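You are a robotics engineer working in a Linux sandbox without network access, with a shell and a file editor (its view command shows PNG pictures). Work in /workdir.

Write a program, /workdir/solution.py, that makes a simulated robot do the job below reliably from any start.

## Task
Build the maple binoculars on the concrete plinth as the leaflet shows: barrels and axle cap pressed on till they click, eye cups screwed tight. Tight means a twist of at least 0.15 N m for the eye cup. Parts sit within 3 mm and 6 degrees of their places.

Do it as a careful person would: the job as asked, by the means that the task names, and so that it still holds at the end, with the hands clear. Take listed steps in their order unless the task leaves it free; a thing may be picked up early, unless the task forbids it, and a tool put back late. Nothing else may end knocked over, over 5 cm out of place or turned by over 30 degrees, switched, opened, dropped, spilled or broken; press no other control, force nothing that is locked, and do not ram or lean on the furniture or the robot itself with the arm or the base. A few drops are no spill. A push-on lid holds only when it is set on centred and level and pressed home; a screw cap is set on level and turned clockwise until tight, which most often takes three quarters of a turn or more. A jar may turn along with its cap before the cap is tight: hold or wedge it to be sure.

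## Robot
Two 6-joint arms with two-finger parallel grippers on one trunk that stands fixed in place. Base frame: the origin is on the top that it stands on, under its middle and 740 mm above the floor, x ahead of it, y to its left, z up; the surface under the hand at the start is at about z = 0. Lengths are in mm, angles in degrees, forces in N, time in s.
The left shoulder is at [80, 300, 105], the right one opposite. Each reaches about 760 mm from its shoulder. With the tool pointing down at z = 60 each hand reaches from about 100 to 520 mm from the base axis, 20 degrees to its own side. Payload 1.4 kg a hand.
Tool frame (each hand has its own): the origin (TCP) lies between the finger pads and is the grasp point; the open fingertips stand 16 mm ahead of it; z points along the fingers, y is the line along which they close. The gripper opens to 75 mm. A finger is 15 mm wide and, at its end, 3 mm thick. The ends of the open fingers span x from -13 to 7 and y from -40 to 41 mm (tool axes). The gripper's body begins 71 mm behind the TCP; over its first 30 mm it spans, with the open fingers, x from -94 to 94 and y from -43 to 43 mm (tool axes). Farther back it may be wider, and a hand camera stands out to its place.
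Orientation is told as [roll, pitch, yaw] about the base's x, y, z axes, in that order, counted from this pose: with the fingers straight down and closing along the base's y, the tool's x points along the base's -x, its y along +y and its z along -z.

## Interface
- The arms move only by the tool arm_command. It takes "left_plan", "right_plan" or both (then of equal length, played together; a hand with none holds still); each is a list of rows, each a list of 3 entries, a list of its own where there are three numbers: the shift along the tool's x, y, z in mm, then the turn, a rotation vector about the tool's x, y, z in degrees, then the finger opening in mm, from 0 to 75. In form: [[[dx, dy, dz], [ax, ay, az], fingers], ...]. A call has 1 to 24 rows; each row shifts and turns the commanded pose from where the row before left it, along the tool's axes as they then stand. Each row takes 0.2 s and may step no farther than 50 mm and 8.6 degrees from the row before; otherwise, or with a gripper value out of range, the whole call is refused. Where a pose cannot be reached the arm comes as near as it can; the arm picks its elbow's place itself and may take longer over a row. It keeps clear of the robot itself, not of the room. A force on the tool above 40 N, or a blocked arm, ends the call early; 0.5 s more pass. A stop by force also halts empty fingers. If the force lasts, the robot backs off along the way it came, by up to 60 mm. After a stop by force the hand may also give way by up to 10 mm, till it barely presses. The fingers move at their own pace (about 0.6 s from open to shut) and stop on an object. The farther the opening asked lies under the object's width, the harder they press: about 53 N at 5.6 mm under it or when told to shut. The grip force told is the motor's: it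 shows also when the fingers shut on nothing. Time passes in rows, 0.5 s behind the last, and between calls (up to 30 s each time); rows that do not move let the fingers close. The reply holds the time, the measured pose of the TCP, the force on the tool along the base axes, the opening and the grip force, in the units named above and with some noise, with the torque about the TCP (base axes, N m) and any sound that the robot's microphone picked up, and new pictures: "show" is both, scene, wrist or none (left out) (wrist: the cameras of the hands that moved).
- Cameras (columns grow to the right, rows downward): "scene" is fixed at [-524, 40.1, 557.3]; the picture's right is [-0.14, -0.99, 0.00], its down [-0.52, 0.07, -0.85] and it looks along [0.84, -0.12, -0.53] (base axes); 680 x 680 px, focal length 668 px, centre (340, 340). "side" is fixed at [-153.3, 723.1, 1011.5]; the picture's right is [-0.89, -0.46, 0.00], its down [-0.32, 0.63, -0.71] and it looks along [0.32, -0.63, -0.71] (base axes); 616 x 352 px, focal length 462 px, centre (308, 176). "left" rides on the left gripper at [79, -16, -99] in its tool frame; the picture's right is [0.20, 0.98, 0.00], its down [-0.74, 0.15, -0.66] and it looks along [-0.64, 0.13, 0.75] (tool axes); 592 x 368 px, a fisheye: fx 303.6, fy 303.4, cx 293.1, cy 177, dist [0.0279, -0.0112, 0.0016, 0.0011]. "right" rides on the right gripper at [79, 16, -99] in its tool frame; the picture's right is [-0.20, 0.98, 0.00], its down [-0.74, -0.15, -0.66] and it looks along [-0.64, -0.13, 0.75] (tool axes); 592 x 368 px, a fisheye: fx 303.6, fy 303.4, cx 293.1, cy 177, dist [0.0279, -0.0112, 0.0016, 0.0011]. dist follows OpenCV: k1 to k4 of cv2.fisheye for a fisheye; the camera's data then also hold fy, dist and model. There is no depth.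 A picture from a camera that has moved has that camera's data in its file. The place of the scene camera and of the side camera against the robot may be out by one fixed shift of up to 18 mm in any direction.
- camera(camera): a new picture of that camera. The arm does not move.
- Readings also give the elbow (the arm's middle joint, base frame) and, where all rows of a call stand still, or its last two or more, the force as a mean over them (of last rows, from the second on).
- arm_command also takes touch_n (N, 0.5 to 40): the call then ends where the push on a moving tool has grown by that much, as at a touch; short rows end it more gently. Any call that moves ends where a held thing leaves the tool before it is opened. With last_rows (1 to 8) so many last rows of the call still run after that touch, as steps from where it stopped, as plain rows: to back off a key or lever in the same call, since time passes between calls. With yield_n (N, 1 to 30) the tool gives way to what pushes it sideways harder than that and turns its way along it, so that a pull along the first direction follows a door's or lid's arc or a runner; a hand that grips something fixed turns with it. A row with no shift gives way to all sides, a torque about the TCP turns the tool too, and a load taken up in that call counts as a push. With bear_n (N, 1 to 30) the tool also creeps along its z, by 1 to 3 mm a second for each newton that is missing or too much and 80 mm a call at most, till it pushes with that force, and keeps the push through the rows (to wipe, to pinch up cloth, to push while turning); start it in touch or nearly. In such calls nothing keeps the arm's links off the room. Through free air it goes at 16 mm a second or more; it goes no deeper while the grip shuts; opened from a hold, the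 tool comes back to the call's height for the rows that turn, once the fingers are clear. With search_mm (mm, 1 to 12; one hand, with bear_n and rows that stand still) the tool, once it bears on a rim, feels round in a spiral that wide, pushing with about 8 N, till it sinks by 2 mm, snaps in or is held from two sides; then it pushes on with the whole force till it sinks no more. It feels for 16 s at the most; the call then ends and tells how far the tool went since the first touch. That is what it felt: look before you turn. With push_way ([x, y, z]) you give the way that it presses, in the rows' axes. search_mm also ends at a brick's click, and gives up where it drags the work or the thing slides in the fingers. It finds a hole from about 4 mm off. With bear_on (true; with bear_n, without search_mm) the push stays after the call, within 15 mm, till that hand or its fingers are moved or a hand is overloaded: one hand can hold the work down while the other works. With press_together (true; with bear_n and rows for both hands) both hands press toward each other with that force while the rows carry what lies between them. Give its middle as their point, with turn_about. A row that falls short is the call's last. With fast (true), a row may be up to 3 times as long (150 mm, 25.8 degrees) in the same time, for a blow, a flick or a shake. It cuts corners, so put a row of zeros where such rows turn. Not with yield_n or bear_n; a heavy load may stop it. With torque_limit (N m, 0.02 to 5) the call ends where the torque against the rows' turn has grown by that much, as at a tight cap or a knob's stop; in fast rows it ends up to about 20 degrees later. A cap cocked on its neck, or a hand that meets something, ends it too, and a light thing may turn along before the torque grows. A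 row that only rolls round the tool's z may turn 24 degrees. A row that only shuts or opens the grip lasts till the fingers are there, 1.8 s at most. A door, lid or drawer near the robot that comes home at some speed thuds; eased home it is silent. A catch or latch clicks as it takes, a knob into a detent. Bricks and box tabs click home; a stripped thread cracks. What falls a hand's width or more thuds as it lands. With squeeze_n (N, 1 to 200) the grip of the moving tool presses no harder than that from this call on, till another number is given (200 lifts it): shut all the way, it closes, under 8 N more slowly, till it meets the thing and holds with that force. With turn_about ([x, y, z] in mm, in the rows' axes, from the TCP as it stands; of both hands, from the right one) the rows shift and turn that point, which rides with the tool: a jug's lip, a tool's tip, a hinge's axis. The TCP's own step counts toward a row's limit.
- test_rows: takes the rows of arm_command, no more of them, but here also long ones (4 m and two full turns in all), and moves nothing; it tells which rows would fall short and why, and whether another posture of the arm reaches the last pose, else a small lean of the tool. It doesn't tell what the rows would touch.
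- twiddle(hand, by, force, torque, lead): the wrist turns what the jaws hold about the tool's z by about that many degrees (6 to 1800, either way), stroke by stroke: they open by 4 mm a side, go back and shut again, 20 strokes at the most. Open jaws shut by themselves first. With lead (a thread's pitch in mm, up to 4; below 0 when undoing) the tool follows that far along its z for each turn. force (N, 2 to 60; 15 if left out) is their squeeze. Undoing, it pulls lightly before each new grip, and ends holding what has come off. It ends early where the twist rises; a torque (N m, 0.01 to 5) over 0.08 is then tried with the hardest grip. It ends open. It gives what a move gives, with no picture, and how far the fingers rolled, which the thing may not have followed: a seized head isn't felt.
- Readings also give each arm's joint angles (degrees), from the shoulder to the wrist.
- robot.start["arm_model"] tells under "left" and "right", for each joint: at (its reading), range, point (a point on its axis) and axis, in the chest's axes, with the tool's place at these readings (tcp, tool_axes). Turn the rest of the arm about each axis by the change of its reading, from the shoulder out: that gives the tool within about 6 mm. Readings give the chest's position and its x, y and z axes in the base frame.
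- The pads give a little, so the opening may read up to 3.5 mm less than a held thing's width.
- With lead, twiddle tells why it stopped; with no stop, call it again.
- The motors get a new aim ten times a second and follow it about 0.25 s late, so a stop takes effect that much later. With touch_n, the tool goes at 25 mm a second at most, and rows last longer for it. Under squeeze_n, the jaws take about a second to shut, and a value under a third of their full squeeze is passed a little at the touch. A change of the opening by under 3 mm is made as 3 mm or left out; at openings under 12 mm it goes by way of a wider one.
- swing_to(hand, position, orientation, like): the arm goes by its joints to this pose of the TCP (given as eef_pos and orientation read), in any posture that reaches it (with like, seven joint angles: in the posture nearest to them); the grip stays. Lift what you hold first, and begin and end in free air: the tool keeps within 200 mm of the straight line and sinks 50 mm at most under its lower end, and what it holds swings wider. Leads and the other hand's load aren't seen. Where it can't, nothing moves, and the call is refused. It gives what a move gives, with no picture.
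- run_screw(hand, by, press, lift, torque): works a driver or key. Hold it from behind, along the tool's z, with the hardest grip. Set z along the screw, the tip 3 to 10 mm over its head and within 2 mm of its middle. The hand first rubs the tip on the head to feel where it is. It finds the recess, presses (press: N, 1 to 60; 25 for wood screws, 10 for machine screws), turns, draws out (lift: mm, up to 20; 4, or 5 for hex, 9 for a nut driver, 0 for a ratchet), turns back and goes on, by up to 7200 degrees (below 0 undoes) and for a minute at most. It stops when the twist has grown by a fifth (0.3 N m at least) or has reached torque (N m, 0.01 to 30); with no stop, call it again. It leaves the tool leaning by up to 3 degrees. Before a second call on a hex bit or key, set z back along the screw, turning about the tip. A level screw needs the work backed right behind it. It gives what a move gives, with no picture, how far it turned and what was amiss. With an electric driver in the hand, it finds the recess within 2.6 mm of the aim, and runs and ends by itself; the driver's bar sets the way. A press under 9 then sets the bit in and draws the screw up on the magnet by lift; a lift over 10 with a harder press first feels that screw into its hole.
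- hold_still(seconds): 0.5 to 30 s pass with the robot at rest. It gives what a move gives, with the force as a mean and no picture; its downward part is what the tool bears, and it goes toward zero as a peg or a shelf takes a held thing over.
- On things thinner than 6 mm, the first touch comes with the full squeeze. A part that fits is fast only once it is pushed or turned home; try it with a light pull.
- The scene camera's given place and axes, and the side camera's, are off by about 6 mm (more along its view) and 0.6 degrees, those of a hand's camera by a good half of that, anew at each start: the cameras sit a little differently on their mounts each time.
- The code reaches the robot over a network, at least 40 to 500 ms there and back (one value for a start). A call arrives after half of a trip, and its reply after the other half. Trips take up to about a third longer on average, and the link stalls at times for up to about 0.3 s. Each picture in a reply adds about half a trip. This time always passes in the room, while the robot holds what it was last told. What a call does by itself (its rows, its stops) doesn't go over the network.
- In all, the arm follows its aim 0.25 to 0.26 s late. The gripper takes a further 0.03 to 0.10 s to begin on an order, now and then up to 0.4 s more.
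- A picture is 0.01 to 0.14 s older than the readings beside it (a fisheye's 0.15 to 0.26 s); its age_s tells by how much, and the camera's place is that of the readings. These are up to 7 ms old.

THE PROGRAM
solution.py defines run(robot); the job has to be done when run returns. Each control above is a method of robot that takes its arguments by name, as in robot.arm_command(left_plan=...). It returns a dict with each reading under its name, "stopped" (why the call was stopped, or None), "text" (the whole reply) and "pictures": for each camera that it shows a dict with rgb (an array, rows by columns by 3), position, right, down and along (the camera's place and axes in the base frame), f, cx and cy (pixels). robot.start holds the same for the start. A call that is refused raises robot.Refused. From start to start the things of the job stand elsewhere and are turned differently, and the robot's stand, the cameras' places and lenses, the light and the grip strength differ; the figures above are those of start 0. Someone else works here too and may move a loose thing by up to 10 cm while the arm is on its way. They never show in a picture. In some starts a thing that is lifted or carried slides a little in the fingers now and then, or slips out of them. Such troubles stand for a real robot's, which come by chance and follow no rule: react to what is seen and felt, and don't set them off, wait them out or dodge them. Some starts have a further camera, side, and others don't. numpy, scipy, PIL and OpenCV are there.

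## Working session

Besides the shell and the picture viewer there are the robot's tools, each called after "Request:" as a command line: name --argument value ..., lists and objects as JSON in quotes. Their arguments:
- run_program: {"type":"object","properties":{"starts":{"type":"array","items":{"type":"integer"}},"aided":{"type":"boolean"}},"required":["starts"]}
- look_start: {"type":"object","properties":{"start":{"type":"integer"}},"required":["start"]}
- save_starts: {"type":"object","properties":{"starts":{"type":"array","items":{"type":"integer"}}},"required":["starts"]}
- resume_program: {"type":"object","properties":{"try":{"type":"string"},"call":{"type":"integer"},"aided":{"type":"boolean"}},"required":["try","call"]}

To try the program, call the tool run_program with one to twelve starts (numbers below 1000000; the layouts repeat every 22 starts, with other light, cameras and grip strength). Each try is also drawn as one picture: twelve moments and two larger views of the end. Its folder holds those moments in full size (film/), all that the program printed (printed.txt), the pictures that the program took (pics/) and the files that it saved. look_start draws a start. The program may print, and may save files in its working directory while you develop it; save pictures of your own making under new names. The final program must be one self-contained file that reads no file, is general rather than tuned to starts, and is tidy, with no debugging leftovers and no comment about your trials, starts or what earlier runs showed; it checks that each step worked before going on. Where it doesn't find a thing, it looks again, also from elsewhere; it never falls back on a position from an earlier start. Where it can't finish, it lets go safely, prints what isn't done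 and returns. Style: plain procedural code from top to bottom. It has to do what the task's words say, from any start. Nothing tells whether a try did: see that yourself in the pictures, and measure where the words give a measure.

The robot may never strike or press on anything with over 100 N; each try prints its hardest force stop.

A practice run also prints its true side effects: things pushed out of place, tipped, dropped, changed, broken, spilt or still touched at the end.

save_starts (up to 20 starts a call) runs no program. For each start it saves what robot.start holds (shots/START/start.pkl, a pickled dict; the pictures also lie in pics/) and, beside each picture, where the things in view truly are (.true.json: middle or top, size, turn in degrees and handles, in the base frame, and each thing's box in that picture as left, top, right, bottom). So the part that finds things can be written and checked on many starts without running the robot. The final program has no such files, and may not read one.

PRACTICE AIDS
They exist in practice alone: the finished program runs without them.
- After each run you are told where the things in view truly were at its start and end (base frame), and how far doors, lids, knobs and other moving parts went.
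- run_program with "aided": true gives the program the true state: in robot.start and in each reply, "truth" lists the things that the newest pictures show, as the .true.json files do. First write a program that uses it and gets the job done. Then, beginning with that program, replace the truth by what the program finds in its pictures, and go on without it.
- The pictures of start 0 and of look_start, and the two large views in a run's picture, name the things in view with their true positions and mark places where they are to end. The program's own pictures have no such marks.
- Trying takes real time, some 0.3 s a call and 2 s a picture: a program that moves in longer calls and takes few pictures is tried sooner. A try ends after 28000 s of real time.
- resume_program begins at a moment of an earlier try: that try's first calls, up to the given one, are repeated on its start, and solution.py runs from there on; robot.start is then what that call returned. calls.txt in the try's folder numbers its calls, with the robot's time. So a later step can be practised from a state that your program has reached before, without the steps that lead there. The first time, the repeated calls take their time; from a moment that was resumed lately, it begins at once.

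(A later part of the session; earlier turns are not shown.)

```bash
cd /workdir; cat src/8_build.py src/9_run.py
```

```text
# ---------------------------------------------------------------- the leaflet

def leaflet_steps(plinth):
    """The steps in their order. Sides count from the plinth's label: -1 is left, 1 is right.

    A part goes over or into its guides (a step, and x and z of the guide's top) till it lies on its bed.
    """
    steps = []

    def step(name, guides, bed, level, side=0):
        steps.append(Record(name=name, guides=guides, bed=bed, level=level, side=side, part=None, done=False,
                            number=len(steps)))
        return steps[-1]

    base, sides = Record(part=plinth), (-1, 1)
    hoods = {side: step("lens hood", [(base, side * BARREL_X, 32)], base, 22) for side in sides}
    for side in sides:
        step("lens", [(hoods[side], 0, 33)], hoods[side], 25.7)
    pegs = {side: (step("barrel", [(hoods[side], 0, 33)], hoods[side], 25.7), 0, 75) for side in sides}
    bridge = step("bridge", [pegs[-1], pegs[1]], pegs[-1][0], 52)
    pins = {side: (step("prism housing", [pegs[side]], bridge, 10, side), 20, 78) for side in sides}
    yoke = step("yoke", [pins[-1], pins[1]], pins[-1][0], 32)
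    focus = step("focus ring", [(bridge, 0, 74)], yoke, 11)
    dioptre = step("dioptre ring", [pins[1]], yoke, 11)
    step("axle cap", [(bridge, 0, 74)], focus, 13)
    left = step("long eyepiece", [pins[-1]], yoke, 11)
    right = step("short eyepiece", [pins[1]], dioptre, 12)
    step("eye cup", [pins[-1]], left, 26)
    step("eye cup", [pins[1]], right, 14)
    return steps


def standing(step):
    return step.part.pose if step.part else seat(step)[0]


def seat(step):
    """Where a step's part belongs, as the parts under it now stand, and how far above that it meets its guides."""
    tops = np.array([apply(standing(guide), np.array([x, 0, z])) for guide, x, z in step.guides])
    bed = standing(step.bed)
    facing = heading(tops[1] - tops[0]) if len(tops) > 1 else heading(bed[:, 0]) + 180 * (step.side > 0)
    level = (bed @ [*apply(inv(bed), tops.mean(0))[:2], step.level, 1])[2]
    return shift(*tops.mean(0)[:2], level) @ turn(2, facing), tops[:, 2].max() - level


def spins(form, spacing=360):
    """The turns about its own axis that leave a part looking alike."""
    return turn(2, np.arange(0, 360, form.period or spacing))


DROP = {"lens": 3}  # let go this far above the seat, as the fingers cannot follow
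THREAD = {"eye cup": 3.7}  # rests this far above the seat till it is screwed down
PRESSED = ("barrel", "axle cap")
HOVER = 3
SWAY = [0.3, 0.3, 0.02, 0.05, 0.05, 0.1]  # how a guide may move from one picture to the next
PLAY = 0.65  # between a part and its guide


def grip_for(step, part, pose):
    """The best way to take a part from this pose straight to its seat, once the steps before are done; or None."""
    if lies(pose):
        return None
    before = [other for other in job.steps[:step.number] if not other.part]
    gone = [other for other in job.parts if not other.built and other.name in {s.name for s in before} - {step.name}]
    job.planned = [fixture(SHAPES[other.name], seat(other)[0]) for other in before]
    place, depth = seat(step)
    goals = shift(z=DROP.get(part.name, 0)) @ place @ spins(part.form, 20)
    grip = best_grip(part, holds(part, pose, gone), goals, depth + 2, gone)
    job.planned = []
    return grip


# ---------------------------------------------------------------- moving a part to where it can be taken

def spots(part, arms):
    """Free places on the table for a part, the handiest for these arms first."""
    room = free_room(part) - part.form.size * 0.75
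    radii = [norm(CELLS - arm.base[:3, 3], axis=1) for arm in job.arms.values()]
    mover = np.min([norm(CELLS - arm.base[:3, 3], axis=1) for arm in arms], 0)
    plinth = named("plinth")[0]
    builder = radii[np.argmin([norm(plinth.pose[:3, 3] - arm.base[:3, 3]) for arm in job.arms.values()])]
    cost = 150 / np.clip(room, 1, 60) + ((mover - 340) / 150) ** 2 + ((builder - 320) / 150) ** 2
    cost += 3 * np.exp(-distance_to(plinth.form.layers, apply(inv(plinth.pose), CELLS)) / 60)
    cost[(room < 15) | (CELLS[:, 0] < 20)] = np.inf
    while np.isfinite(cost.min()):
        spot = CELLS[cost.argmin()]
        cost[norm(CELLS - spot, axis=1) < 35] = np.inf
        yield spot


def set_downs(part, spot, leaning):
    """The poses in which a part may be let go to stand on a spot. One that was lying may be left leaning."""
    if leaning:
        return np.array([touch_down(part, shift(*spot) @ turn(2, yaw) @ turn(1, lean))
                         for yaw in ALL_ROUND[::2] for lean in (0, 14, 28)])
    return shift(*spot) @ turn(2, job.random.uniform(0, 360, 1) if part.form.period else ALL_ROUND)


def move_nearer(step, part):
    """Moves a part, standing it up if it lies, to a place from where it can be taken to its seat."""
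    def standing_on(spot):
        grip = best_grip(part, ways, set_downs(part, spot, lies(part.pose)), 10)
        return grip, grip and grip_for(step, part, grip.goal if part.form.period else shift(*spot))

    def lying_on(spot):
        grip = best_grip(part, ways, lying_pose(part.form, *spot[:2], job.random.uniform(0, 360))[None], 10)
        return grip, grip and best_grip(part, holds(part, grip.goal), set_downs(part, spot, True), 10)

    ways = holds(part, part.pose)
    if not ways:
        raise Trouble(f"the {part.name} is out of reach")
    for attempt in (standing_on, lying_on) if lies(part.pose) else (standing_on,):
        options = []
        for spot in itertools.islice(spots(part, [way.arm for way in ways]), 24):
            grip, onward = attempt(spot)
            if onward:
                grip.cost += onward.cost
                options.append(grip)
            if len(options) == 4:
                break
        if options:
            grip = cheapest(options)
            pick(grip)
            return put_down(grip.arm)
    raise Trouble(f"there is no way to bring the {part.name} nearer")


def set_aside(arm):
    """Puts the held part back on the table."""
    part = held_by(arm)
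    way = Record(arm=arm, tools=inv(in_hand(part))[None], cost=np.zeros(1), width=part.width)
    for spot in itertools.islice(spots(part, [arm]), 24):
        poses = [lying_pose(part.form, *spot[:2], yaw) @ spin for yaw in ALL_ROUND[::2] for spin in spins(part.form, 30)]
        grip = best_grip(part, [way], shift(*spot) @ turn(2, ALL_ROUND), 10)
        grip = grip or part.form.lying and best_grip(part, [way], np.array(poses), 10)
        if grip:
            part.planned = grip.goal @ grip.tool
            return put_down(arm)
    raise Trouble(f"there is no place to put the {part.name} down")


# ---------------------------------------------------------------- putting a part on

def best_spin(arm, step):
    """How to turn the held part about its axis so that the hand has the most room at the seat."""
    part = held_by(arm)
    (place, depth), options = seat(step), spins(part.form, 10)
    tools = shift(z=DROP.get(part.name, 0)) @ place @ options @ inv(in_hand(part))
    cost = hand_cost(arm, tools, part.width + 10, depth + 2)
    planned = np.array([norm(rotvec(tool @ inv(part.planned))) for tool in tools])
    return options[np.argmin(np.minimum(cost, 50) + planned / 30)]


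def off_seat(part, step):
    """How a part stands against its seat: x, y and z in the seat's axes, and its turn about the vertical."""
    pose = inv(seat(step)[0]) @ world_pose(part)
    return np.r_[pose[:3, 3], wrap(heading(pose[:, 0]), part.form.period) if part.form.period else 0]


def by_seat(step, spin, offset):
    """The pose that stands against the seat by such an offset."""
    return seat(step)[0] @ shift(*offset[:3]) @ turn(2, offset[3]) @ spin


def bring_over(arm, step):
    """Carries the held part to just above its guides. Gives its turn about its axis."""
    part, spin = held_by(arm), best_spin(arm, step)

    def over(height):
        return by_seat(step, spin, [0, 0, seat(step)[1] + height, 0])

    travel(arm, way_to(arm, over(HOVER))[0])
    check_hold(arm)
    free_move(arm, way_to(arm, over(HOVER)))
    check_hold(arm)
    free_move(arm, straight(arm, over(HOVER + 1)))
    settle(arm, in_hand(part), over(HOVER + 1), weighing(np.eye(4), [1.5, 1.5, 2, 0.7, 0.7, 1 if part.form.period else 6]))
    return spin


def shoulder_sweep(arm, point):
    """How the shoulder shifts and turns the hand at this point for each mm that it raises it."""
    sweep = jacobian(chain(true_base(arm), posture(arm)), point)[:, 1]
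    return sweep / sweep[2]


def dip(arm, distance):
    """Lowers the held part by the shoulder alone, which stirs no other joint."""
    start = posture(arm)
    rate = jacobian(chain(true_base(arm), start), world_pose(held_by(arm))[:3, 3])[2, 1]
    drive(arm, np.linspace(start, start - np.eye(6)[1] * distance / rate, 4)[1:])


def line_up(arm, step, spin, offset):
    """Holds the part so that a dip takes it through this offset. Gives the offset that it will truly pass."""
    part = held_by(arm)
    tolerances = [0.25, 0.25, 2, 3, 3, {0: 8, 180: 0.3, 360: 0.8}[part.form.period]]
    for attempt in range(8):
        for guide, _, _ in step.guides:
            add_doubt(guide.part, SWAY)
        check_hold(arm)
        entry = by_seat(step, spin, offset)
        sweep = shoulder_sweep(arm, entry[:3, 3])
        weights = weighing(np.eye(4), tolerances) @ (np.eye(6) - np.outer(sweep * [1, 1, 0, 1, 1, 1], np.eye(6)[2]))
        goal = nudge(entry, sweep * HOVER)
        if norm(weights @ gap(world_pose(part), goal)) < 1.2 + 0.1 * attempt:
            break
        settle(arm, in_hand(part), goal, weights * 0.8, 2)
    now = off_seat(part, step)
    return now - (now[2] - offset[2]) * np.r_[sweep[:3] @ seat(step)[0][:3, :3], 0]


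def engage(arm, step, spin):
    """Tries the held part on its guides till it goes in. Gives the offset at which it did.

    A picture leaves the part's place in doubt, most of all along the line of sight. That doubt is kept as a cloud
    of possible errors, which each blocked try thins out by where and how high it was blocked.
    """
    part = held_by(arm)
    place, depth = seat(step)
    sight_line = unit(place[:3, 3] + depth * UP - (tool_pose(arm) @ mount(arm))[:3, 3]) @ place[:3, :3]
    errors = job.random.normal(size=(2000, 4)) * [0.35, 0.35, 0.3, 0.3]
    errors += np.outer(job.random.normal(size=2000), np.r_[sight_line, 0])
    errors[::4] *= 2.5
    belief = np.ones(len(errors))
    span = part.form.layers[0].x1 * (len(step.guides) > 1)
    entered = -2 if step.name in THREAD else -3

    def fits(offsets):
        miss = offsets[..., None, :] + errors
        return 1 / (1 + (np.hypot(miss[..., 0], np.abs(miss[..., 1]) + span * DEG * np.abs(miss[..., 3])) / PLAY) ** 6)

    for _ in range(16):
        options = -errors[job.random.choice(len(errors), 150, p=belief / belief.sum())] * [1, 1, 1, span > 0]
        offset = line_up(arm, step, spin, options[np.argmax(fits(options) @ belief)] + [0, 0, depth, 0])
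        for _ in range(3):
            before = off_seat(part, step)[2] - depth
            dip(arm, max(before, 0) + 5)
            height = off_seat(part, step)[2] - depth
            if height < entered or before - height < 1 or height > 0:
                break
        if press_home(arm) if step.name in PRESSED else height < entered:
            return offset
        belief *= (1.02 - fits(offset)) * (0.03 + np.exp(-0.5 * ((height + errors[:, 2]) / 0.8) ** 2))
        dip(arm, min(height, 0) - HOVER - 1.5)
    raise Trouble(f"the {part.name} does not go on")


def slide_home(arm, step, spin, offset):
    """Lowers the part down its guides, and jiggles it where it catches."""
    part, goal = held_by(arm), DROP.get(step.name, 0)
    for attempt in range(10):
        jiggle = job.random.normal(size=4) * [1, 1, 0, 2] * (attempt > 1)
        depth = max(goal - 2, off_seat(part, step)[2] - (40 if attempt == 0 else 8))
        drive(arm, straight(arm, by_seat(step, spin, np.r_[offset[:2], depth, offset[3]] + jiggle), 3))
        if off_seat(part, step)[2] < goal + 1.2:
            return
    raise Trouble(f"the {part.name} sticks on its way down")


def strain_for(arm, joints, force):
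    """How far the commands have to lead the joints for the hand to bear down with this force."""
    poses = chain(true_base(arm), joints)
    return -force * jacobian(poses, (poses[6] @ lead_point(arm))[:3, 3])[2] / DEG / 1000 / STIFFNESS


def press_home(arm):
    """Presses the held part straight down, harder and harder. Tells whether it has clicked."""
    joints = posture(arm)
    rest = rest_aim(arm, joints) + friction(arm, joints) * (JOINTS == 1)
    for low, high in ((0, 10), (10, 17), (17, 23), (23, 29), (29, 35)):
        reply = command(arm, [rest + strain_for(arm, joints, force) for force in np.linspace(low, high, 5)[1:]])
        if reply.get("heard") or arm.aim is None:
            break
    relax(arm)
    return any(sound in str(reply.get("heard")) for sound in ("snap", "click"))


SETTLING = [0.7, 0.7, 1, 0.7, 0.7, 1.5]  # how a part may come to rest on its guides


def resting(step):
    return shift(z=THREAD.get(step.name, 0)) @ seat(step)[0]


def find_on_guides(arm, step, part):
    """Looks at what height a part has come to rest on its guides. Gives the share of its edges that are seen."""
    part.built = True
    view = look(arm)
    part.built = False
    if part.number in view.seen and view.seen[part.number].share > 0.7:
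        return view.seen[part.number].share

    def fit_at(height):
        part.pose = shift(z=height) @ resting(step)
        reset_doubt(part, np.multiply(SETTLING, 1.5))
        return try_part(view, part) or Record(share=0)

    fit = fit_at(max(np.arange(0, seat(step)[1] + 3, 3), key=lambda height: fit_at(height).share - 0.2 * (height > 0)))
    if fit.share > 0.5:
        use_fit(view, part, fit)
    return fit.share


def count_as_built(step, part):
    if off_seat(part, step)[2] > THREAD.get(step.name, 0) + 2.5 or slant(part.pose) > 5:
        raise Trouble(f"the {part.name} has stuck above its seat")
    part.built, step.part = True, part


def put_on(arm, step):
    part = held_by(arm)
    spin = bring_over(arm, step)
    offset = engage(arm, step, spin)
    if step.name not in PRESSED and step.name not in THREAD:
        slide_home(arm, step, spin, offset)
    let_go(arm, resting(step), SETTLING)
    leave(arm)
    find_on_guides(arm, step, part)
    count_as_built(step, part)


# ---------------------------------------------------------------- screwing

STROKE_STEP = 5  # degrees for a row
TIGHT = 0.5  # N m as read, of which up to 0.2 is the joints' friction


def turning_poses(part, yaws, tilt):
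    """Tool poses round an upright part's axis."""
    return shift(*part.pose[:3, 3]) @ site_tools(SITES[part.name][0], np.asarray(yaws), tilt)


def best_stroke(part):
    """The arm, tilt and yaws, in clockwise order, of the longest easy turn about a part's axis."""
    yaws, options = np.arange(540, -180, -STROKE_STEP), []
    for arm, tilt in itertools.product(job.arms.values(), range(10, 40, 5)):
        cost = hand_cost(arm, turning_poses(part, yaws[:len(yaws) // 2], tilt), SITES[part.name][0].width + 12, ignore=[part])
        for count in (7, 11, 15, 19):
            worst = np.lib.stride_tricks.sliding_window_view(np.tile(cost, 2), count).max(1)
            first = worst.argmin()
            options.append(Record(arm=arm, tilt=tilt, yaws=yaws[first:first + count],
                                  cost=worst[first] + 100 / count + tilt / 5 + (arm is not job.working)))
    if not np.isfinite(cheapest(options).cost):
        raise Trouble(f"there is no room to turn the {part.name}")
    return cheapest(options)


def turn_through(arm, path):
    """Turns the gripped part, bearing down lightly, and row by row once it resists. Tells whether it is tight."""
    aims = [aim + strain_for(arm, joints, 4) for aim, joints in zip(leading(arm, path)[0], path)]
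    command(arm, aims, torque_limit=0.15)
    twists = [0, 0]
    for aim in aims[norm(path - posture(arm), axis=1).argmin() + 1:] if arm.aim is None else []:
        twists.append(command(arm, [aim, aim])[arm.name + "_wrist_torque"][2])
        if arm.aim is None:
            set_fingers(arm, 45)
            raise Trouble(f"the {arm.name} arm was stopped as it turned")
        if twists[-1] > TIGHT or min(twists[-3:]) > 0.7 * TIGHT:
            return True
    return False


def untwist(arm, part):
    """Turns a tight part back a little. That takes no torque: what it sits on returns to the middle of its play."""
    axis = shift(*part.pose[:3, 3])
    drive(arm, straight(arm, axis @ turn(2, 5) @ inv(axis) @ tool_pose(arm) @ PINCH))


def screw_tight(step):
    """Turns a step's part clockwise, stroke by stroke, till it is tight on its seat."""
    part = step.part
    stroke = best_stroke(part)
    arm, width = stroke.arm, SITES[part.name][0].width

    def postures():
        return solve(true_base(arm), turning_poses(part, stroke.yaws, stroke.tilt))

    def start():
        return turning_poses(part, stroke.yaws[0], stroke.tilt) @ PINCH

    take_over(arm)
    arm.opening = width + 12
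    travel(arm, way_to(arm, start(), [part])[0])
    look(arm)
    free_move(arm, way_to(arm, start(), [part]))
    look(arm)
    free_move(arm, straight(arm, start()))
    for _ in range(60):
        add_doubt(part, [0.3, 0.3, 0.4, 0.1, 0.1, 0])
        look(arm)
        settle(arm, PINCH, start(), weighing(turn(2, stroke.yaws[0]), [1, 0.7, 1.2, 1.5, 1.5, 4]))
        set_fingers(arm, 0)
        gripped = width - 6 < arm.width < width + 2
        tight = gripped and turn_through(arm, postures()[1:])
        if tight:
            untwist(arm, part)
        set_fingers(arm, width + 12)
        if not gripped:
            raise Trouble(f"the grip on the {part.name} has failed")
        if tight:
            break
        free_move(arm, postures()[norm(postures() - posture(arm), axis=1).argmin()::-1])
    leave(arm)
    look(arm)
    if not tight or off_seat(part, step)[2] > 2:
        raise Trouble(f"the {part.name} is not tight on its seat")


# ---------------------------------------------------------------- the job

MOST_PARTS = 20


def begin(robot):
    start = robot.start
    vars(job).clear()
    vars(job).update(robot=robot, arms={}, parts=[], leaflet=[], planned=[], dropped=set(), table_colour={}, working=None,
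                     walls=np.array([[1.0, 0, -2000]]), surveyed=False, steps=[], failed_grips=[], last_place=None,
                     mishaps=(Trouble, robot.Refused, ValueError, IndexError),
                     doubt=np.zeros((2 * ERRORS + 6 * MOST_PARTS,) * 2), random=np.random.default_rng(0))
    job.fixtures = [fixture(POST, shift()), fixture(POLE, shift(z=55) @ turn(1, -19))]
    for i, (name, y) in enumerate((("right", -300), ("left", 300))):
        model = start["arm_model"][name]
        left, _, right = np.linalg.svd(np.array(model["tool_axes"]).T)
        tool = shift(*model["tcp"]) @ shift(z=105.1)
        tool[:3, :3] = left @ right
        camera = inv(tool) @ picture_pose(start["pictures"][name])
        arm = Record(name=name, base=shift(60, y), mount=camera, balls=hand_balls(camera[:3, 3]),
                     slot=slice(ERRORS * i, ERRORS * (i + 1)), error=ERROR_MEAN.copy(), lead=LEAD_MEAN.copy(),
                     lead_doubt=np.diag(LEAD_SPREAD.ravel() ** 2), kick=np.array([KICK, KICK]),
                     aim=None, read=np.zeros(6), told=np.zeros(6), opening=75.0)
        set_doubt(arm.slot, ERROR_SPREAD)
        job.arms[name] = arm
        job.fixtures.append(fixture(ARM_BASE, arm.base))
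    take_readings(start)
    for arm in job.arms.values():
        arm.view = new_view(start["pictures"][arm.name], arm.name)


def loose(step):
    return [part for part in named(step.name) if not part.built]


def over_seat(step, point):
    return point is not None and norm(point[:2] - seat(step)[0][:2, 3]) < 20


def awkward():
    """The first step whose part cannot be taken straight to its seat, with that part; or None."""
    taken = []
    for step in job.steps:
        parts = [part for part in loose(step) if all(part is not other for other in taken)]
        grip = cheapest(grip_for(step, part, part.pose) for part in parts)
        if not grip:
            return step, parts[0]
        taken.append(grip.part)


def prepare():
    """Stands a barrel up or moves an awkward part, before the work is tall. Tells whether all is ready."""
    found = awkward()
    if found:
        move_nearer(*found)
    return not found


def carry_out(step):
    """Does the next thing towards a step. Tells whether the step is done."""
    if not step.part:
        parts = [part for part in loose(step) if over_seat(step, part.pose[:3, 3])] or loose(step)
        grip = cheapest(grip_for(step, part, part.pose) for part in parts)
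        if not grip:
            move_nearer(step, parts[0])
            return False
        pick(grip)
        put_on(grip.arm, step)
    if step.name in THREAD:
        screw_tight(step)
    step.done = True
    return True


def free_hand():
    """Takes the working hand clear and puts down what it holds."""
    arm = job.working
    if arm:
        leave(arm)
        if held_by(arm):
            check_hold(arm)
            set_aside(arm)


def find_lost():
    """Looks for a part that has got away: on its guides if it was lost over them, and on the table."""
    step = next(step for step in job.steps if not step.part)
    if step.name in lacking() and over_seat(step, job.last_place):
        part = add_part(step.name, resting(step))
        reset_doubt(part, SETTLING)
        if find_on_guides(job.working, step, part) < 0.65:
            forget(part)
        elif step.name not in PRESSED:
            count_as_built(step, part)
    search([], job.last_place)


def persist(action, *arguments):
    """Repeats an action till it is done, and sets things straight after each trouble."""
    troubles, upset = 0, False
    for _ in range(30):
        try:
            if upset:
                free_hand()
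            upset = False
            if lacking():
                find_lost()
            if action(*arguments):
                return
        except job.mishaps as trouble:
            print(f"Trying again: {trouble}.")
            troubles, upset = troubles + 1, True
            if troubles == 7:
                break
    raise Trouble("too many tries have failed")


def finish():
    """Puts down what is held, takes the hands clear, and tells how far the job has got."""
    for _ in range(3):
        try:
            free_hand()
            for arm in job.arms.values():
                park(arm)
            break
        except job.mishaps as trouble:
            print(f"The hands are not clear yet: {trouble}.")
    undone = [step.name for step in job.steps if not step.done] if job.steps else ["all steps"]
    print("Not done: " + ", ".join(undone) + "." if undone else "The binoculars are built.")


def run(robot):
    begin(robot)
    try:
        survey()
        job.steps = leaflet_steps(named("plinth")[0])
        persist(prepare)
        for step in job.steps:
            persist(carry_out, step)
    except job.mishaps as trouble:
        print(f"Stopping: {trouble}.")
    finish()
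```

```bash
cd /workdir; cat dev/hooks.py dev/t1.py dev/t4.py dev/t_survey.py dev/ed.py dev/zm.py dev/dv.py; cat /tmp/q.py
```

```text
"""Development hooks: wraps functions of the solution's namespace for logging. Not part of the final program."""
import sys,pickle,time,json,os,traceback;sys.path.insert(0,'/workdir/dev')
from dv import *
import types,builtins
class Budget(Exception): pass
class NS:
    def __init__(s,g): s.__dict__=g
def out(*a): print(*a,file=open('log.txt','a'))
class Proxy:
    def __init__(s,robot): s._r=robot;s.start=robot.start;s.n=0;s.pics=0;s.clock=robot.start.get('clock',0);s.last=robot.start;s.rgb=None;s.notes=[];s.truth=None
    def __getattr__(s,name):
        f=getattr(s._r,name)
        if name=='Refused': return f
        def call(**kw):
            s.n+=1
            try: r=f(**kw)
            except Exception as e: out('   #%d %s REFUSED %s'%(s.n,name,e));s.notes.append('#%d refused %s'%(s.n,str(e)[:80]));raise
            pickle.dump((s.n,name,kw,{k:v for k,v in r.items() if k!='pictures'}),open('log.pkl','ab'))
            if 'clock' in r: s.clock=r['clock'];s.last=r
            if name=='camera': s.pics+=1;s.pic=list(r['pictures'].values())[0];s.rgb=s.pic['rgb'];s.truth=r.get('truth')
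            ex=[l for l in r['text'].split('\n') if l and not l.startswith(('left_','right_','clock','chest','right joints','left joints','picture','Picture','truth'))]
            if name not in('camera',) and (ex or r['stopped']):
                t='#%d %s %s'%(s.n,r['stopped'] or '',' | '.join(ex)[:300]);out('   !!',t)
                if ('leant' in t or r['stopped']) and 'torque grew' not in t: s.notes.append(t[:70])
            return r
        return call
SKIP=('robot','mishaps')
def install(g,robot,save=True,trace=()):
    S=NS(g);P=Proxy(robot);t0=time.time();H=types.SimpleNamespace(S=S,P=P,tag='',looks=0,verbose=True,out=out,depth=0)
    def say(*a): out('[%d]'%P.n+' '*H.depth,*a)
    H.say=say
    def snap(name):
        d={k:v for k,v in vars(S.job).items() if k not in SKIP}
        forms={id(v):k for k,v in list(S.SHAPES.items())+[(k,v) for k,v in g.items() if isinstance(v,types.SimpleNamespace) and hasattr(v,'layers')]}
        class Pk(pickle.Pickler):
            def persistent_id(s,o): return forms.get(id(o))
        os.makedirs('st',exist_ok=True);Pk(open(f'st/{P.n:04d}_{name}.pkl','wb')).dump((P.n,d))
    H.snap=snap
    def load(path):
        class Un(pickle.Unpickler):
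            def persistent_load(s,k): return S.SHAPES.get(k) or g[k]
        n,d=Un(open(glob.glob('/workdir/runs/'+path+'*')[0],'rb')).load();vars(S.job).clear();vars(S.job).update(d);S.job.robot=P;P.n=n;S.job.mishaps=(S.Trouble,P.Refused,ValueError,IndexError)
        for t in S.job.fixtures+S.job.leaflet: t.built=True
        for k,v in dict(failed_grips=[],last_place=None,planned=[]).items(): vars(S.job).setdefault(k,v)
        for a in S.job.arms.values():
            if hasattr(a,'lead') and len(a.lead)==4: a.aim=None;del a.lead
            if not hasattr(a,'lead'): a.lead=S.LEAD_MEAN.copy();a.lead_doubt=np.diag(S.LEAD_SPREAD.ravel()**2);a.sent=None if a.aim is None else S.chain(a.base,a.aim)[6];a.kick=np.array([S.KICK,S.KICK])
    H.load=load
    def resume():
        def miss(p):
            run,name=p.split('/st/');r=[x[3] for x in log(run) if x[0]<=int(name[:4]) and 'right_joint angles' in x[3]][-1]
            return sum(np.abs(np.subtract(r[k],robot.start[k])).sum() for k in('right_joint angles','left_joint angles'))
        p=min(open('/workdir/dev/resume.txt').read().split(),key=miss);out('resumed',p,miss(p));load(p)
    H.resume=resume
    look=g['look']
    def look2(arm,*a,**k):
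        H.looks+=1
        if P.n>H.max_calls: raise Budget('dev calls')
        if save:
            pre=dict(arm=arm.name,strain=arm.strain,width=arm.width,errors={n:a_.error.copy() for n,a_ in S.job.arms.items()},doubt=S.job.doubt.astype(np.float32),call=P.n+1,
                     parts=[{**vars(p),'form':None,'holder':p.holder and p.holder.name} for p in S.job.parts],mounts={n:a_.mount for n,a_ in S.job.arms.items()})
        h=S.held_by(arm);hp=h and h.pose
        v=look(arm,*a,**k)
        if save:
            os.makedirs('ov',exist_ok=True);pre['pic']={k:x for k,x in P.pic.items() if k!='rgb'};pre['png']=cv2.imencode('.png',P.rgb)[1];pre['truth']=P.truth
            pickle.dump(pre,open('ov/%04d.pkl'%P.n,'wb'))
            im=overlay(S,v,P.rgb,1.5);cv2.putText(im,'%d %s %s'%(P.n,arm.name,H.tag),(3,14),0,.5,(0,255,255));cv2.imwrite('ov/%04d.jpg'%P.n,im,[1,90])
        t=''
        if h:
            M=np.kron(np.eye(2),S.mount(arm)[:3,:3]);t='HELD lost'
            if h.number in v.seen: t='HELD %d%% step %s'%(100*v.seen[h.number].share,M@v.seen[h.number].step)+(' SLID' if S.norm(S.gap(hp,h.pose))>1e-9 else '')
        if H.verbose: say('look',arm.name[0],len(S.job.parts),t,' '.join('%s%d:%.0f'%(q.name.split()[-1][:3],q.number,100*v.seen[q.number].share) for q in S.job.parts if q.number in v.seen and (q.built or q.number==0 or S.norm(v.seen[q.number].pose[:3,3])<200)))
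        return v
    g['look']=look2
    def parts():
        for q in sorted(S.job.parts,key=lambda q:q.name): w=S.world_pose(q);out('   ',q.number,q.name,w[:3,3],'slant %.1f'%S.slant(w),'yaw %.0f'%S.heading(w[:,2 if S.slant(w)>45 else 0]),'built'*q.built)
    H.parts=parts
    def wrap(name,before=None,after=None,snapshot=False):
        if name not in g: return
        f=g[name]
        def w(*a,**k):
            if snapshot: snap(name)
            if before: say(name,before(*a,**k))
            H.depth+=1
            try: r=f(*a,**k)
            finally: H.depth-=1
            if after: say(name,'->',after(r,*a,**k))
            return r
        g[name]=w
    H.wrap=wrap
    def rel(arm):
        p=S.held_by(arm);st=getattr(H,'step',None)
        if not p or not st: return ''
        pl,d=S.seat(st);e=S.gap(pl,S.world_pose(p));w=S.world_pose(p);A=cam_axes(arm,pl)
        return 'al/ac %s over-top %.1f over-seat %.1f tilt %s yaw %.1f F %s w %.1f'%(A@e[:2],e[2]-d,e[2],A@w[:2,2]/S.DEG,S.off_seat(p,st)[3],P.last[arm.name+'_force'],arm.width)
    def cam_axes(arm,pl):
        u=S.unit((pl-S.tool_pose(arm)@S.mount(arm))[:2,3]);return np.array([u,[-u[1],u[0]]])
    H.rel=rel
    def st(arm,step,*a,**k): H.step=step;H.tag=step.name;return step.name
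    def pk(grip):
        arm,part=grip.arm,grip.part;H.tag='pick '+part.name;H.step=None;T=part.pose@grip.tool
        return '%s %s%d at %s slant %.0f w %.0f cost %.1f tilt %.0f q %s -> %s slant %.0f q %s'%(arm.name,part.name,part.number,part.pose[:2,3].round(),S.slant(part.pose),grip.width,grip.cost,-np.arcsin(T[2,0])/S.DEG,S.solve(S.true_base(arm),T).round(),grip.goal[:3,3].round(),S.slant(grip.goal),S.solve(S.true_base(arm),grip.goal@grip.tool).round())
    wrap('pick',pk,lambda r,grip:'width %.1f in hand off plan %s'%(grip.arm.width,S.gap(S.inv(grip.tool),S.in_hand(grip.part))),True)
    wrap('move_nearer',lambda step,part:part.name,lambda r,step,part:'%s slant %.1f'%(part.pose[:3,3],S.slant(part.pose)),True)
    wrap('carry_out',lambda step:'=== %d %s cpu %.0f real %.0f'%(step.number,step.name,time.process_time(),time.time()-t0),lambda r,step:'PLACED %s %s slant %.1f'%(step.name,S.off_seat(step.part,step),S.slant(step.part.pose)) if r else '',True)
    wrap('label_sign',None,lambda r,v:'%.1f'%r)
    wrap('screw_tight',lambda p:'',None,True);wrap('best_stroke',None,lambda r,p:'%s tilt %d yaws %s cost %.1f'%(r.arm.name,r.tilt,r.yaws[[0,-1]],r.cost))
    wrap('turn_through',None,lambda r,arm,p:'%s Tz %s w %.1f grip %s z %.2f'%(r,[x for n,x in H.tz if n>=P.n-H.since(arm)],arm.width,P.last[arm.name+'_grip_force'],[S.off_seat(s.part,s)[2] for s in S.job.steps if s.part][-1]))
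    H.tz=[];f_cmd=g['command'];H.t0=0
    def command(arm,aims,*a,**k):
        if 'torque_limit' in k: H.tz=[]
        r=f_cmd(arm,aims,*a,**k);H.tz.append((P.n,r[arm.name+'_wrist_torque'][2]));return r
    g['command']=command;H.since=lambda arm:999
    wrap('find_on_guides',None,lambda r,arm,step,part:'%.2f %s'%(r,S.off_seat(part,step)));wrap('finish',lambda:'')
    wrap('search',lambda *a,**k:str(S.lacking()));wrap('set_aside',lambda a:'',None,True);wrap('survey',None,lambda r:(H.parts(),'')[1])
    H.budget=10;H.max_calls=2000
    def print2(*a):
        say('PRINT',*a);builtins.print(P.n,*a)
        if isinstance(sys.exc_info()[1],(ValueError,IndexError)): out(traceback.format_exc())
        if 'Trying again' in str(a[0]):
            H.budget-=1
            if H.budget==0: raise Budget('dev budget')
    g['print']=print2
    wrap('put_on',st,None,True)
    wrap('engage',st,lambda r,arm,*a,**k:rel(arm),True)
    wrap('line_up',None,lambda r,arm,step,spin,o:'PECK want %s got %s yaw %.2f %.2f'%(*[cam_axes(arm,S.seat(step)[0])@S.seat(step)[0][:2,:2]@x[:2] for x in(o,r)],o[3],r[3]))
    for n in('dip','slide_home','press_home'): wrap(n,None,lambda r,arm,*a,**k:rel(arm)+' %s'%(r or ''))
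    f_settle=g['settle']
    def settle(arm,point,goal,weights,*a,**k):
        n=P.n;m0=S.gap(S.tool_pose(arm)@point,goal);r=f_settle(arm,point,goal,weights,*a,**k)
        say('settle %d steps'%(P.n-n),m0,'->',S.gap(S.tool_pose(arm)@point,goal),'%.1f'%r);return r
    g['settle']=settle
    f_inch=g['inch']
    def inch(arm,change,*a,**k):
        q=arm.read.copy();kk=arm.kick.copy();r=f_inch(arm,change,*a,**k)
        pickle.dump((P.n,H.tag,q,kk,change,arm.read-q,arm.lead.copy()),open('inch.pkl','ab'));return r
    g['inch']=inch
    f_amend=g['amend']
    def amend(arm,now,goal,weights):
        q=arm.read.copy();f_amend(arm,now,goal,weights)
        if H.verbose>1: say('  amend',S.gap(now,goal),'%.1f'%S.norm(weights@S.gap(now,goal)),'dq',arm.read-q)
    g['amend']=amend;H.step=None
    def finish():
        builtins.print('calls',P.n,'looks',H.looks,'real %.0f cpu %.0f'%(time.time()-t0,time.process_time()),P.notes[:4])
    H.finish=finish
    return H
_run=run
def run(robot):
    import sys,time;sys.path.insert(0,'/workdir/dev');import hooks
    H=hooks.install(globals(),robot)
    try: _run(H.P)
    except hooks.Budget as e: print(e)
    except Exception: hooks.out(hooks.traceback.format_exc());print(hooks.traceback.format_exc()[-160:])
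    H.snap('end');H.finish()
def run(robot):
    import sys,time,json,glob;sys.path.insert(0,'/workdir/dev');import hooks
    H=hooks.install(globals(),robot);H.resume()
    try:
        for step in job.steps:
            if not step.done: persist(carry_out,step)
        if 'finish' in globals(): finish()
    except hooks.Budget as e: print(e)
    except Exception: hooks.out(hooks.traceback.format_exc());print(hooks.traceback.format_exc()[-160:])
    H.snap('end');H.finish()
def run(robot):
    import sys,time;sys.path.insert(0,'/workdir/dev');import hooks
    H=hooks.install(globals(),robot);t=time.time()
    begin(H.P)
    try: survey()
    finally:
        H.snap('survey');H.parts()
        for a in job.arms.values(): print(a.name,a.error.reshape(6,6)[[0,1,2,3,5]].ravel(),'\n',a.lag)
        print('leaflet',job.leaflet[1].pose[:2,3],heading(job.leaflet[1].pose[:,0]),'looks',H.looks,'real',time.time()-t,'cpu',time.process_time())
import os
def path(f): return '/workdir/'+f if os.path.exists('/workdir/'+f) else '/workdir/src/'+f+'.py'
def sub(f,a,b,n=1):
    f=path(f);s=open(f).read();assert a in s,(f,a);open(f,'w').write(s.replace(a,b) if n==0 else s.replace(a,b,n))
def cut(f,a,b,new):
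    f=path(f);s=open(f).read();i=s.index(a);j=s.index(b,i+1) if b else len(s);open(f,'w').write(s[:i]+new+s[j:])
import sys;sys.path.insert(0,'/workdir/dev')
from dv import *
def raw(run,n): return cv2.imdecode(pickle.load(open(f'/workdir/runs/{run}/ov/{n:04d}.pkl','rb'))['png'],1)[...,::-1]
def zm(items,crop=(200,40,420,200),sc=3.5,cols=2,name='a',both=True):
    ims=[]
    for run,n in items:
        run=glob.glob('/workdir/runs/'+run+'*')[0].split('/')[-1]
        im=bright(np.ascontiguousarray(raw(run,n)))[::-1,::-1]
        im=cv2.resize(np.ascontiguousarray(im[crop[1]:crop[3],crop[0]:crop[2]]),None,fx=sc,fy=sc,interpolation=cv2.INTER_CUBIC);cv2.putText(im,f'{run} {n}',(3,14),0,.5,(0,255,255));ims.append(im)
        if both:
            o=cv2.imread(f'/workdir/runs/{run}/ov/{n:04d}.jpg');c=[int(v*1.5) for v in crop];ims.append(cv2.resize(o[c[1]:c[3],c[0]:c[2]],im.shape[1::-1],interpolation=cv2.INTER_CUBIC))
    sheet(ims,cols,f'/workdir/v/{name}.png')
import sys,pickle,time,json,glob;sys.path.insert(0,'/workdir/dev')
import numpy as np,cv2
from sheet import sheet,bright
np.set_printoptions(precision=2,suppress=True,linewidth=200)
def overlay(S,view,rgb,sc=1.5,crop=None,parts=None):
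    im=cv2.resize(bright(rgb[...,::-1]),None,fx=sc,fy=sc,interpolation=cv2.INTER_CUBIC)
    for p in (parts or S.job.parts):
        if p.holder not in (None,view.arm) or not S.in_picture(view,p): continue
        A=S.seen_pose(view,p);P,_=S.visible_edges(view,p,A)
        for u in (S.project(view,S.apply(A,P))+.5)*sc-.5:
            im[min(int(u[1]+.5),im.shape[0]-1),min(int(u[0]+.5),im.shape[1]-1)]=(0,255,255) if p.number in view.seen else (255,0,255)
    for c in cv2.findContours(view.hand,cv2.RETR_LIST,cv2.CHAIN_APPROX_SIMPLE)[0]: cv2.polylines(im,[(c*sc).astype(np.int32)],True,(255,128,0))
    if crop: im=im[int(crop[1]*sc):int(crop[3]*sc),int(crop[0]*sc):int(crop[2]*sc)]
    return np.ascontiguousarray(im[::-1,::-1])
PAL=np.array([(60,140,60),(150,150,150),(200,230,230),(110,190,240),(30,60,130),(0,0,255),(255,80,0),(0,220,255),(160,120,60),(0,0,0)],np.uint8)
def cmap(view): return np.ascontiguousarray(PAL[view.colours][::-1,::-1])
def things(s):
    th={}
    for f in sorted(glob.glob(f'/workdir/shots/{s%22}/pics/*.true.json')):
        for t in json.load(open(f))['things']: th[(t['name'],tuple(t['centre']))]=t
    return list(th.values())
def log(run):
    out=[];f=open(f'/workdir/runs/{run}/log.pkl','rb')
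    try:
        while True: out.append(pickle.load(f))
    except EOFError: return out
def recs(f):
    out=[];f=open(f,'rb')
    try:
        while True: out.append(pickle.load(f))
    except EOFError: return out
def show(run,nums,cols=2,crop=None,sc=1,name='a'):
    ims=[]
    for n in nums:
        im=cv2.imread(f'/workdir/runs/{run}/ov/{n:04d}.jpg')
        if crop: im=im[crop[1]:crop[3],crop[0]:crop[2]].copy();cv2.putText(im,str(n),(3,14),0,.5,(0,255,255))
        ims.append(cv2.resize(im,None,fx=sc,fy=sc,interpolation=cv2.INTER_CUBIC))
    sheet(ims,cols,f'/workdir/v/{name}.png')
import sys;sys.path.insert(0,'/workdir/dev')
from dv import *
def rows(run,a,b,arm='right'):
    for n,name,kw,r in log(run):
        if a<=n<=b and name!='camera': print(n,name[:5],len(kw.get(arm+'_plan',[])),r[arm+'_eef_pos'],r[arm+'_orientation'],'F',r[arm+'_force'],'T',r[arm+'_wrist_torque'],'q',np.delete(r[arm+'_joint angles'],2),r[arm+'_gripper_width'],r.get('heard') or '',str(r['stopped'] or '')[:50],[k for k in r if 'reach' in k or 'lean' in k] or '')
def tr(run,n,*names):
    t=pickle.load(open('/workdir/runs/%s/ov/%04d.pkl'%(run,n),'rb'))['truth']
    print(n,[(x['name'],x['centre'],x['yaw'],x['tilt']) for x in t if any(k in x['name'] for k in names)])
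```

```bash
cd /workdir; for r in 033_start33 033_start35 033_start31; do echo "=== $r"; grep -n "PRINT\|===\|!!" runs/$r/log.txt | cut -c1-170 | grep -v "torque grew" | head -60; done
```

```text
=== 033_start33
81:[118] carry_out === 0 lens hood cpu 15 real 242
107:[149] carry_out === 1 lens hood cpu 16 real 308
137:[185] carry_out === 2 lens cpu 18 real 375
165:[221] carry_out === 3 lens cpu 19 real 436
189:[248] carry_out === 4 barrel cpu 20 real 472
237:   !! #320 stopped in row 4 (right hand): the force on the tool passed its limit at 40 N (the readings are from after the stop); the commanded pose is now the measure
238:   !! #321  stops so far: 1, the hardest at 40 N
239:   !! #322  stops so far: 1, the hardest at 40 N
241:   !! #323  stops so far: 1, the hardest at 40 N
244:   !! #325  stops so far: 1, the hardest at 40 N
245:   !! #326  stops so far: 1, the hardest at 40 N
248:   !! #328  stops so far: 1, the hardest at 40 N
249:   !! #329  stops so far: 1, the hardest at 40 N
252:   !! #331  stops so far: 1, the hardest at 40 N
253:   !! #332  stops so far: 1, the hardest at 40 N
256:   !! #334  stops so far: 1, the hardest at 40 N
257:   !! #335  stops so far: 1, the hardest at 40 N
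260:   !! #337  stops so far: 1, the hardest at 40 N
261:   !! #338  stops so far: 1, the hardest at 40 N
264:   !! #340  stops so far: 1, the hardest at 40 N
265:   !! #341  stops so far: 1, the hardest at 40 N
268:   !! #343  stops so far: 1, the hardest at 40 N
269:   !! #344  stops so far: 1, the hardest at 40 N
272:   !! #346  stops so far: 1, the hardest at 40 N
273:   !! #347  stops so far: 1, the hardest at 40 N
276:   !! #348  stops so far: 1, the hardest at 40 N
278:   !! #349  stops so far: 1, the hardest at 40 N
280:   !! #350  stops so far: 1, the hardest at 40 N
281:   !! #351  stops so far: 1, the hardest at 40 N
282:   !! #352  stops so far: 1, the hardest at 40 N
283:   !! #353  stops so far: 1, the hardest at 40 N
284:   !! #354  stops so far: 1, the hardest at 40 N
285:   !! #355  stops so far: 1, the hardest at 40 N
287:   !! #356  stops so far: 1, the hardest at 40 N
290:   !! #358  stops so far: 1, the hardest at 40 N
291:   !! #359  stops so far: 1, the hardest at 40 N
294:   !! #361  stops so far: 1, the hardest at 40 N
295:   !! #362  stops so far: 1, the hardest at 40 N
298:   !! #364  stops so far: 1, the hardest at 40 N
299:   !! #365  stops so far: 1, the hardest at 40 N
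302:   !! #367  stops so far: 1, the hardest at 40 N
303:   !! #368  stops so far: 1, the hardest at 40 N
306:   !! #370  stops so far: 1, the hardest at 40 N
307:   !! #371  stops so far: 1, the hardest at 40 N
310:   !! #373  stops so far: 1, the hardest at 40 N
311:   !! #374  stops so far: 1, the hardest at 40 N
314:   !! #376  stops so far: 1, the hardest at 40 N
315:   !! #377  stops so far: 1, the hardest at 40 N
318:   !! #379  stops so far: 1, the hardest at 40 N
319:   !! #380  stops so far: 1, the hardest at 40 N
322:   !! #381  stops so far: 1, the hardest at 40 N
324:   !! #382  stops so far: 1, the hardest at 40 N
325:   !! #383  stops so far: 1, the hardest at 40 N
326:   !! #384  stops so far: 1, the hardest at 40 N
327:   !! #385  stops so far: 1, the hardest at 40 N
328:   !! #386  stops so far: 1, the hardest at 40 N
329:   !! #387  stops so far: 1, the hardest at 40 N
331:   !! #388  stops so far: 1, the hardest at 40 N
334:   !! #390  stops so far: 1, the hardest at 40 N
335:   !! #391  stops so far: 1, the hardest at 40 N
=== 033_start35
57:[73] carry_out === 0 lens hood cpu 10 real 171
81:[99] carry_out === 1 lens hood cpu 12 real 227
109:[136] carry_out === 2 lens cpu 13 real 308
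133:[163] carry_out === 3 lens cpu 15 real 356
157:[193] carry_out === 4 barrel cpu 16 real 406
179:   !! #226  heard: snap
185:[230] carry_out === 5 barrel cpu 17 real 459
204:   !! #262  heard: snap
230:   !! #300 stopped in row 4 (right hand): the force on the tool passed its limit at 40 N (the readings are from after the stop); the commanded pose is now the measure
231:   !! #301  stops so far: 1, the hardest at 40 N
232:   !! #302  stops so far: 1, the hardest at 40 N
234:   !! #303  stops so far: 1, the hardest at 40 N
237:   !! #305  stops so far: 1, the hardest at 40 N
238:   !! #306  stops so far: 1, the hardest at 40 N
241:   !! #308  stops so far: 1, the hardest at 40 N
244:   !! #310  stops so far: 1, the hardest at 40 N
245:   !! #311  stops so far: 1, the hardest at 40 N
248:   !! #313  stops so far: 1, the hardest at 40 N
249:   !! #314  stops so far: 1, the hardest at 40 N
252:   !! #316  stops so far: 1, the hardest at 40 N
256:   !! #318  stops so far: 1, the hardest at 40 N
258:   !! #319  stops so far: 1, the hardest at 40 N
259:   !! #320  stops so far: 1, the hardest at 40 N
260:   !! #321  stops so far: 1, the hardest at 40 N
261:   !! #322  stops so far: 1, the hardest at 40 N
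262:   !! #323  stops so far: 1, the hardest at 40 N
263:   !! #324  stops so far: 1, the hardest at 40 N
265:   !! #325  stops so far: 1, the hardest at 40 N
268:   !! #327  stops so far: 1, the hardest at 40 N
269:   !! #328  stops so far: 1, the hardest at 40 N
272:   !! #330  stops so far: 1, the hardest at 40 N
276:   !! #332  stops so far: 1, the hardest at 40 N
278:   !! #333  stops so far: 1, the hardest at 40 N
279:   !! #334  stops so far: 1, the hardest at 40 N
280:   !! #335  stops so far: 1, the hardest at 40 N
281:   !! #336  stops so far: 1, the hardest at 40 N
282:   !! #337  stops so far: 1, the hardest at 40 N
283:   !! #338  stops so far: 1, the hardest at 40 N
285:   !! #339  stops so far: 1, the hardest at 40 N
288:   !! #341  stops so far: 1, the hardest at 40 N
289:   !! #342  stops so far: 1, the hardest at 40 N
292:   !! #344  stops so far: 1, the hardest at 40 N
293:   !! #345  stops so far: 1, the hardest at 40 N
296:   !! #347  stops so far: 1, the hardest at 40 N
297:   !! #348  stops so far: 1, the hardest at 40 N
300:   !! #350  stops so far: 1, the hardest at 40 N
301:   !! #351  stops so far: 1, the hardest at 40 N
304:   !! #353  stops so far: 1, the hardest at 40 N
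308:   !! #355  stops so far: 1, the hardest at 40 N
310:   !! #356  stops so far: 1, the hardest at 40 N
311:   !! #357  stops so far: 1, the hardest at 40 N
312:   !! #358  stops so far: 1, the hardest at 40 N
313:   !! #359  stops so far: 1, the hardest at 40 N
314:   !! #360  stops so far: 1, the hardest at 40 N
315:   !! #361  stops so far: 1, the hardest at 40 N
317:   !! #362  stops so far: 1, the hardest at 40 N
320:   !! #364  stops so far: 1, the hardest at 40 N
321:   !! #365  stops so far: 1, the hardest at 40 N
324:   !! #367  stops so far: 1, the hardest at 40 N
328:   !! #369  stops so far: 1, the hardest at 40 N
=== 033_start31
57:[71] carry_out === 0 lens hood cpu 11 real 141
83:[101] carry_out === 1 lens hood cpu 12 real 206
125:[149] carry_out === 2 lens cpu 14 real 321
149:[175] carry_out === 3 lens cpu 15 real 378
152:   !! #179  right hand out of reach, approached as far as the arm can: row 7 (row 7: the arm would meet the robot's body; short by 9.0 mm and 0.0 degrees)
153:[179] PRINT Trying again: the right arm was stopped on its way.
155:[180] PRINT Trying again: it found no way there; nothing moved.
156:[181] carry_out === 3 lens cpu 16 real 392
161:[197] PRINT Trying again: the hand does not get round the lens.
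162:[198] carry_out === 3 lens cpu 16 real 418
197:[257] carry_out === 4 barrel cpu 18 real 499
219:   !! #297  heard: snap
225:[301] carry_out === 5 barrel cpu 20 real 573
569:[853] PRINT Trying again: the barrel does not go on.
575:[865] carry_out === 5 barrel cpu 42 real 1561
580:[880] PRINT Trying again: the hand does not get round the barrel.
581:[881] carry_out === 5 barrel cpu 42 real 1573
732:   !! #1128  heard: snap
738:[1132] carry_out === 6 bridge cpu 51 real 2202
773:[1181] carry_out === 7 prism housing cpu 52 real 2288
793:[1203] carry_out === 8 prism housing cpu 53 real 2336
828:[1254] carry_out === 9 yoke cpu 55 real 2442
863:[1302] carry_out === 10 focus ring cpu 57 real 2547
895:[1346] carry_out === 11 dioptre ring cpu 59 real 2637
930:[1397] carry_out === 12 axle cap cpu 61 real 2708
949:   !! #1428  heard: snap
955:[1432] carry_out === 13 long eyepiece cpu 62 real 2762
987:[1476] carry_out === 14 short eyepiece cpu 64 real 2829
1023:[1528] carry_out === 15 eye cup cpu 66 real 2915
1107:[1706] carry_out === 16 eye cup cpu 71 real 3492
1189:[1892]  PRINT The binoculars are built.
```

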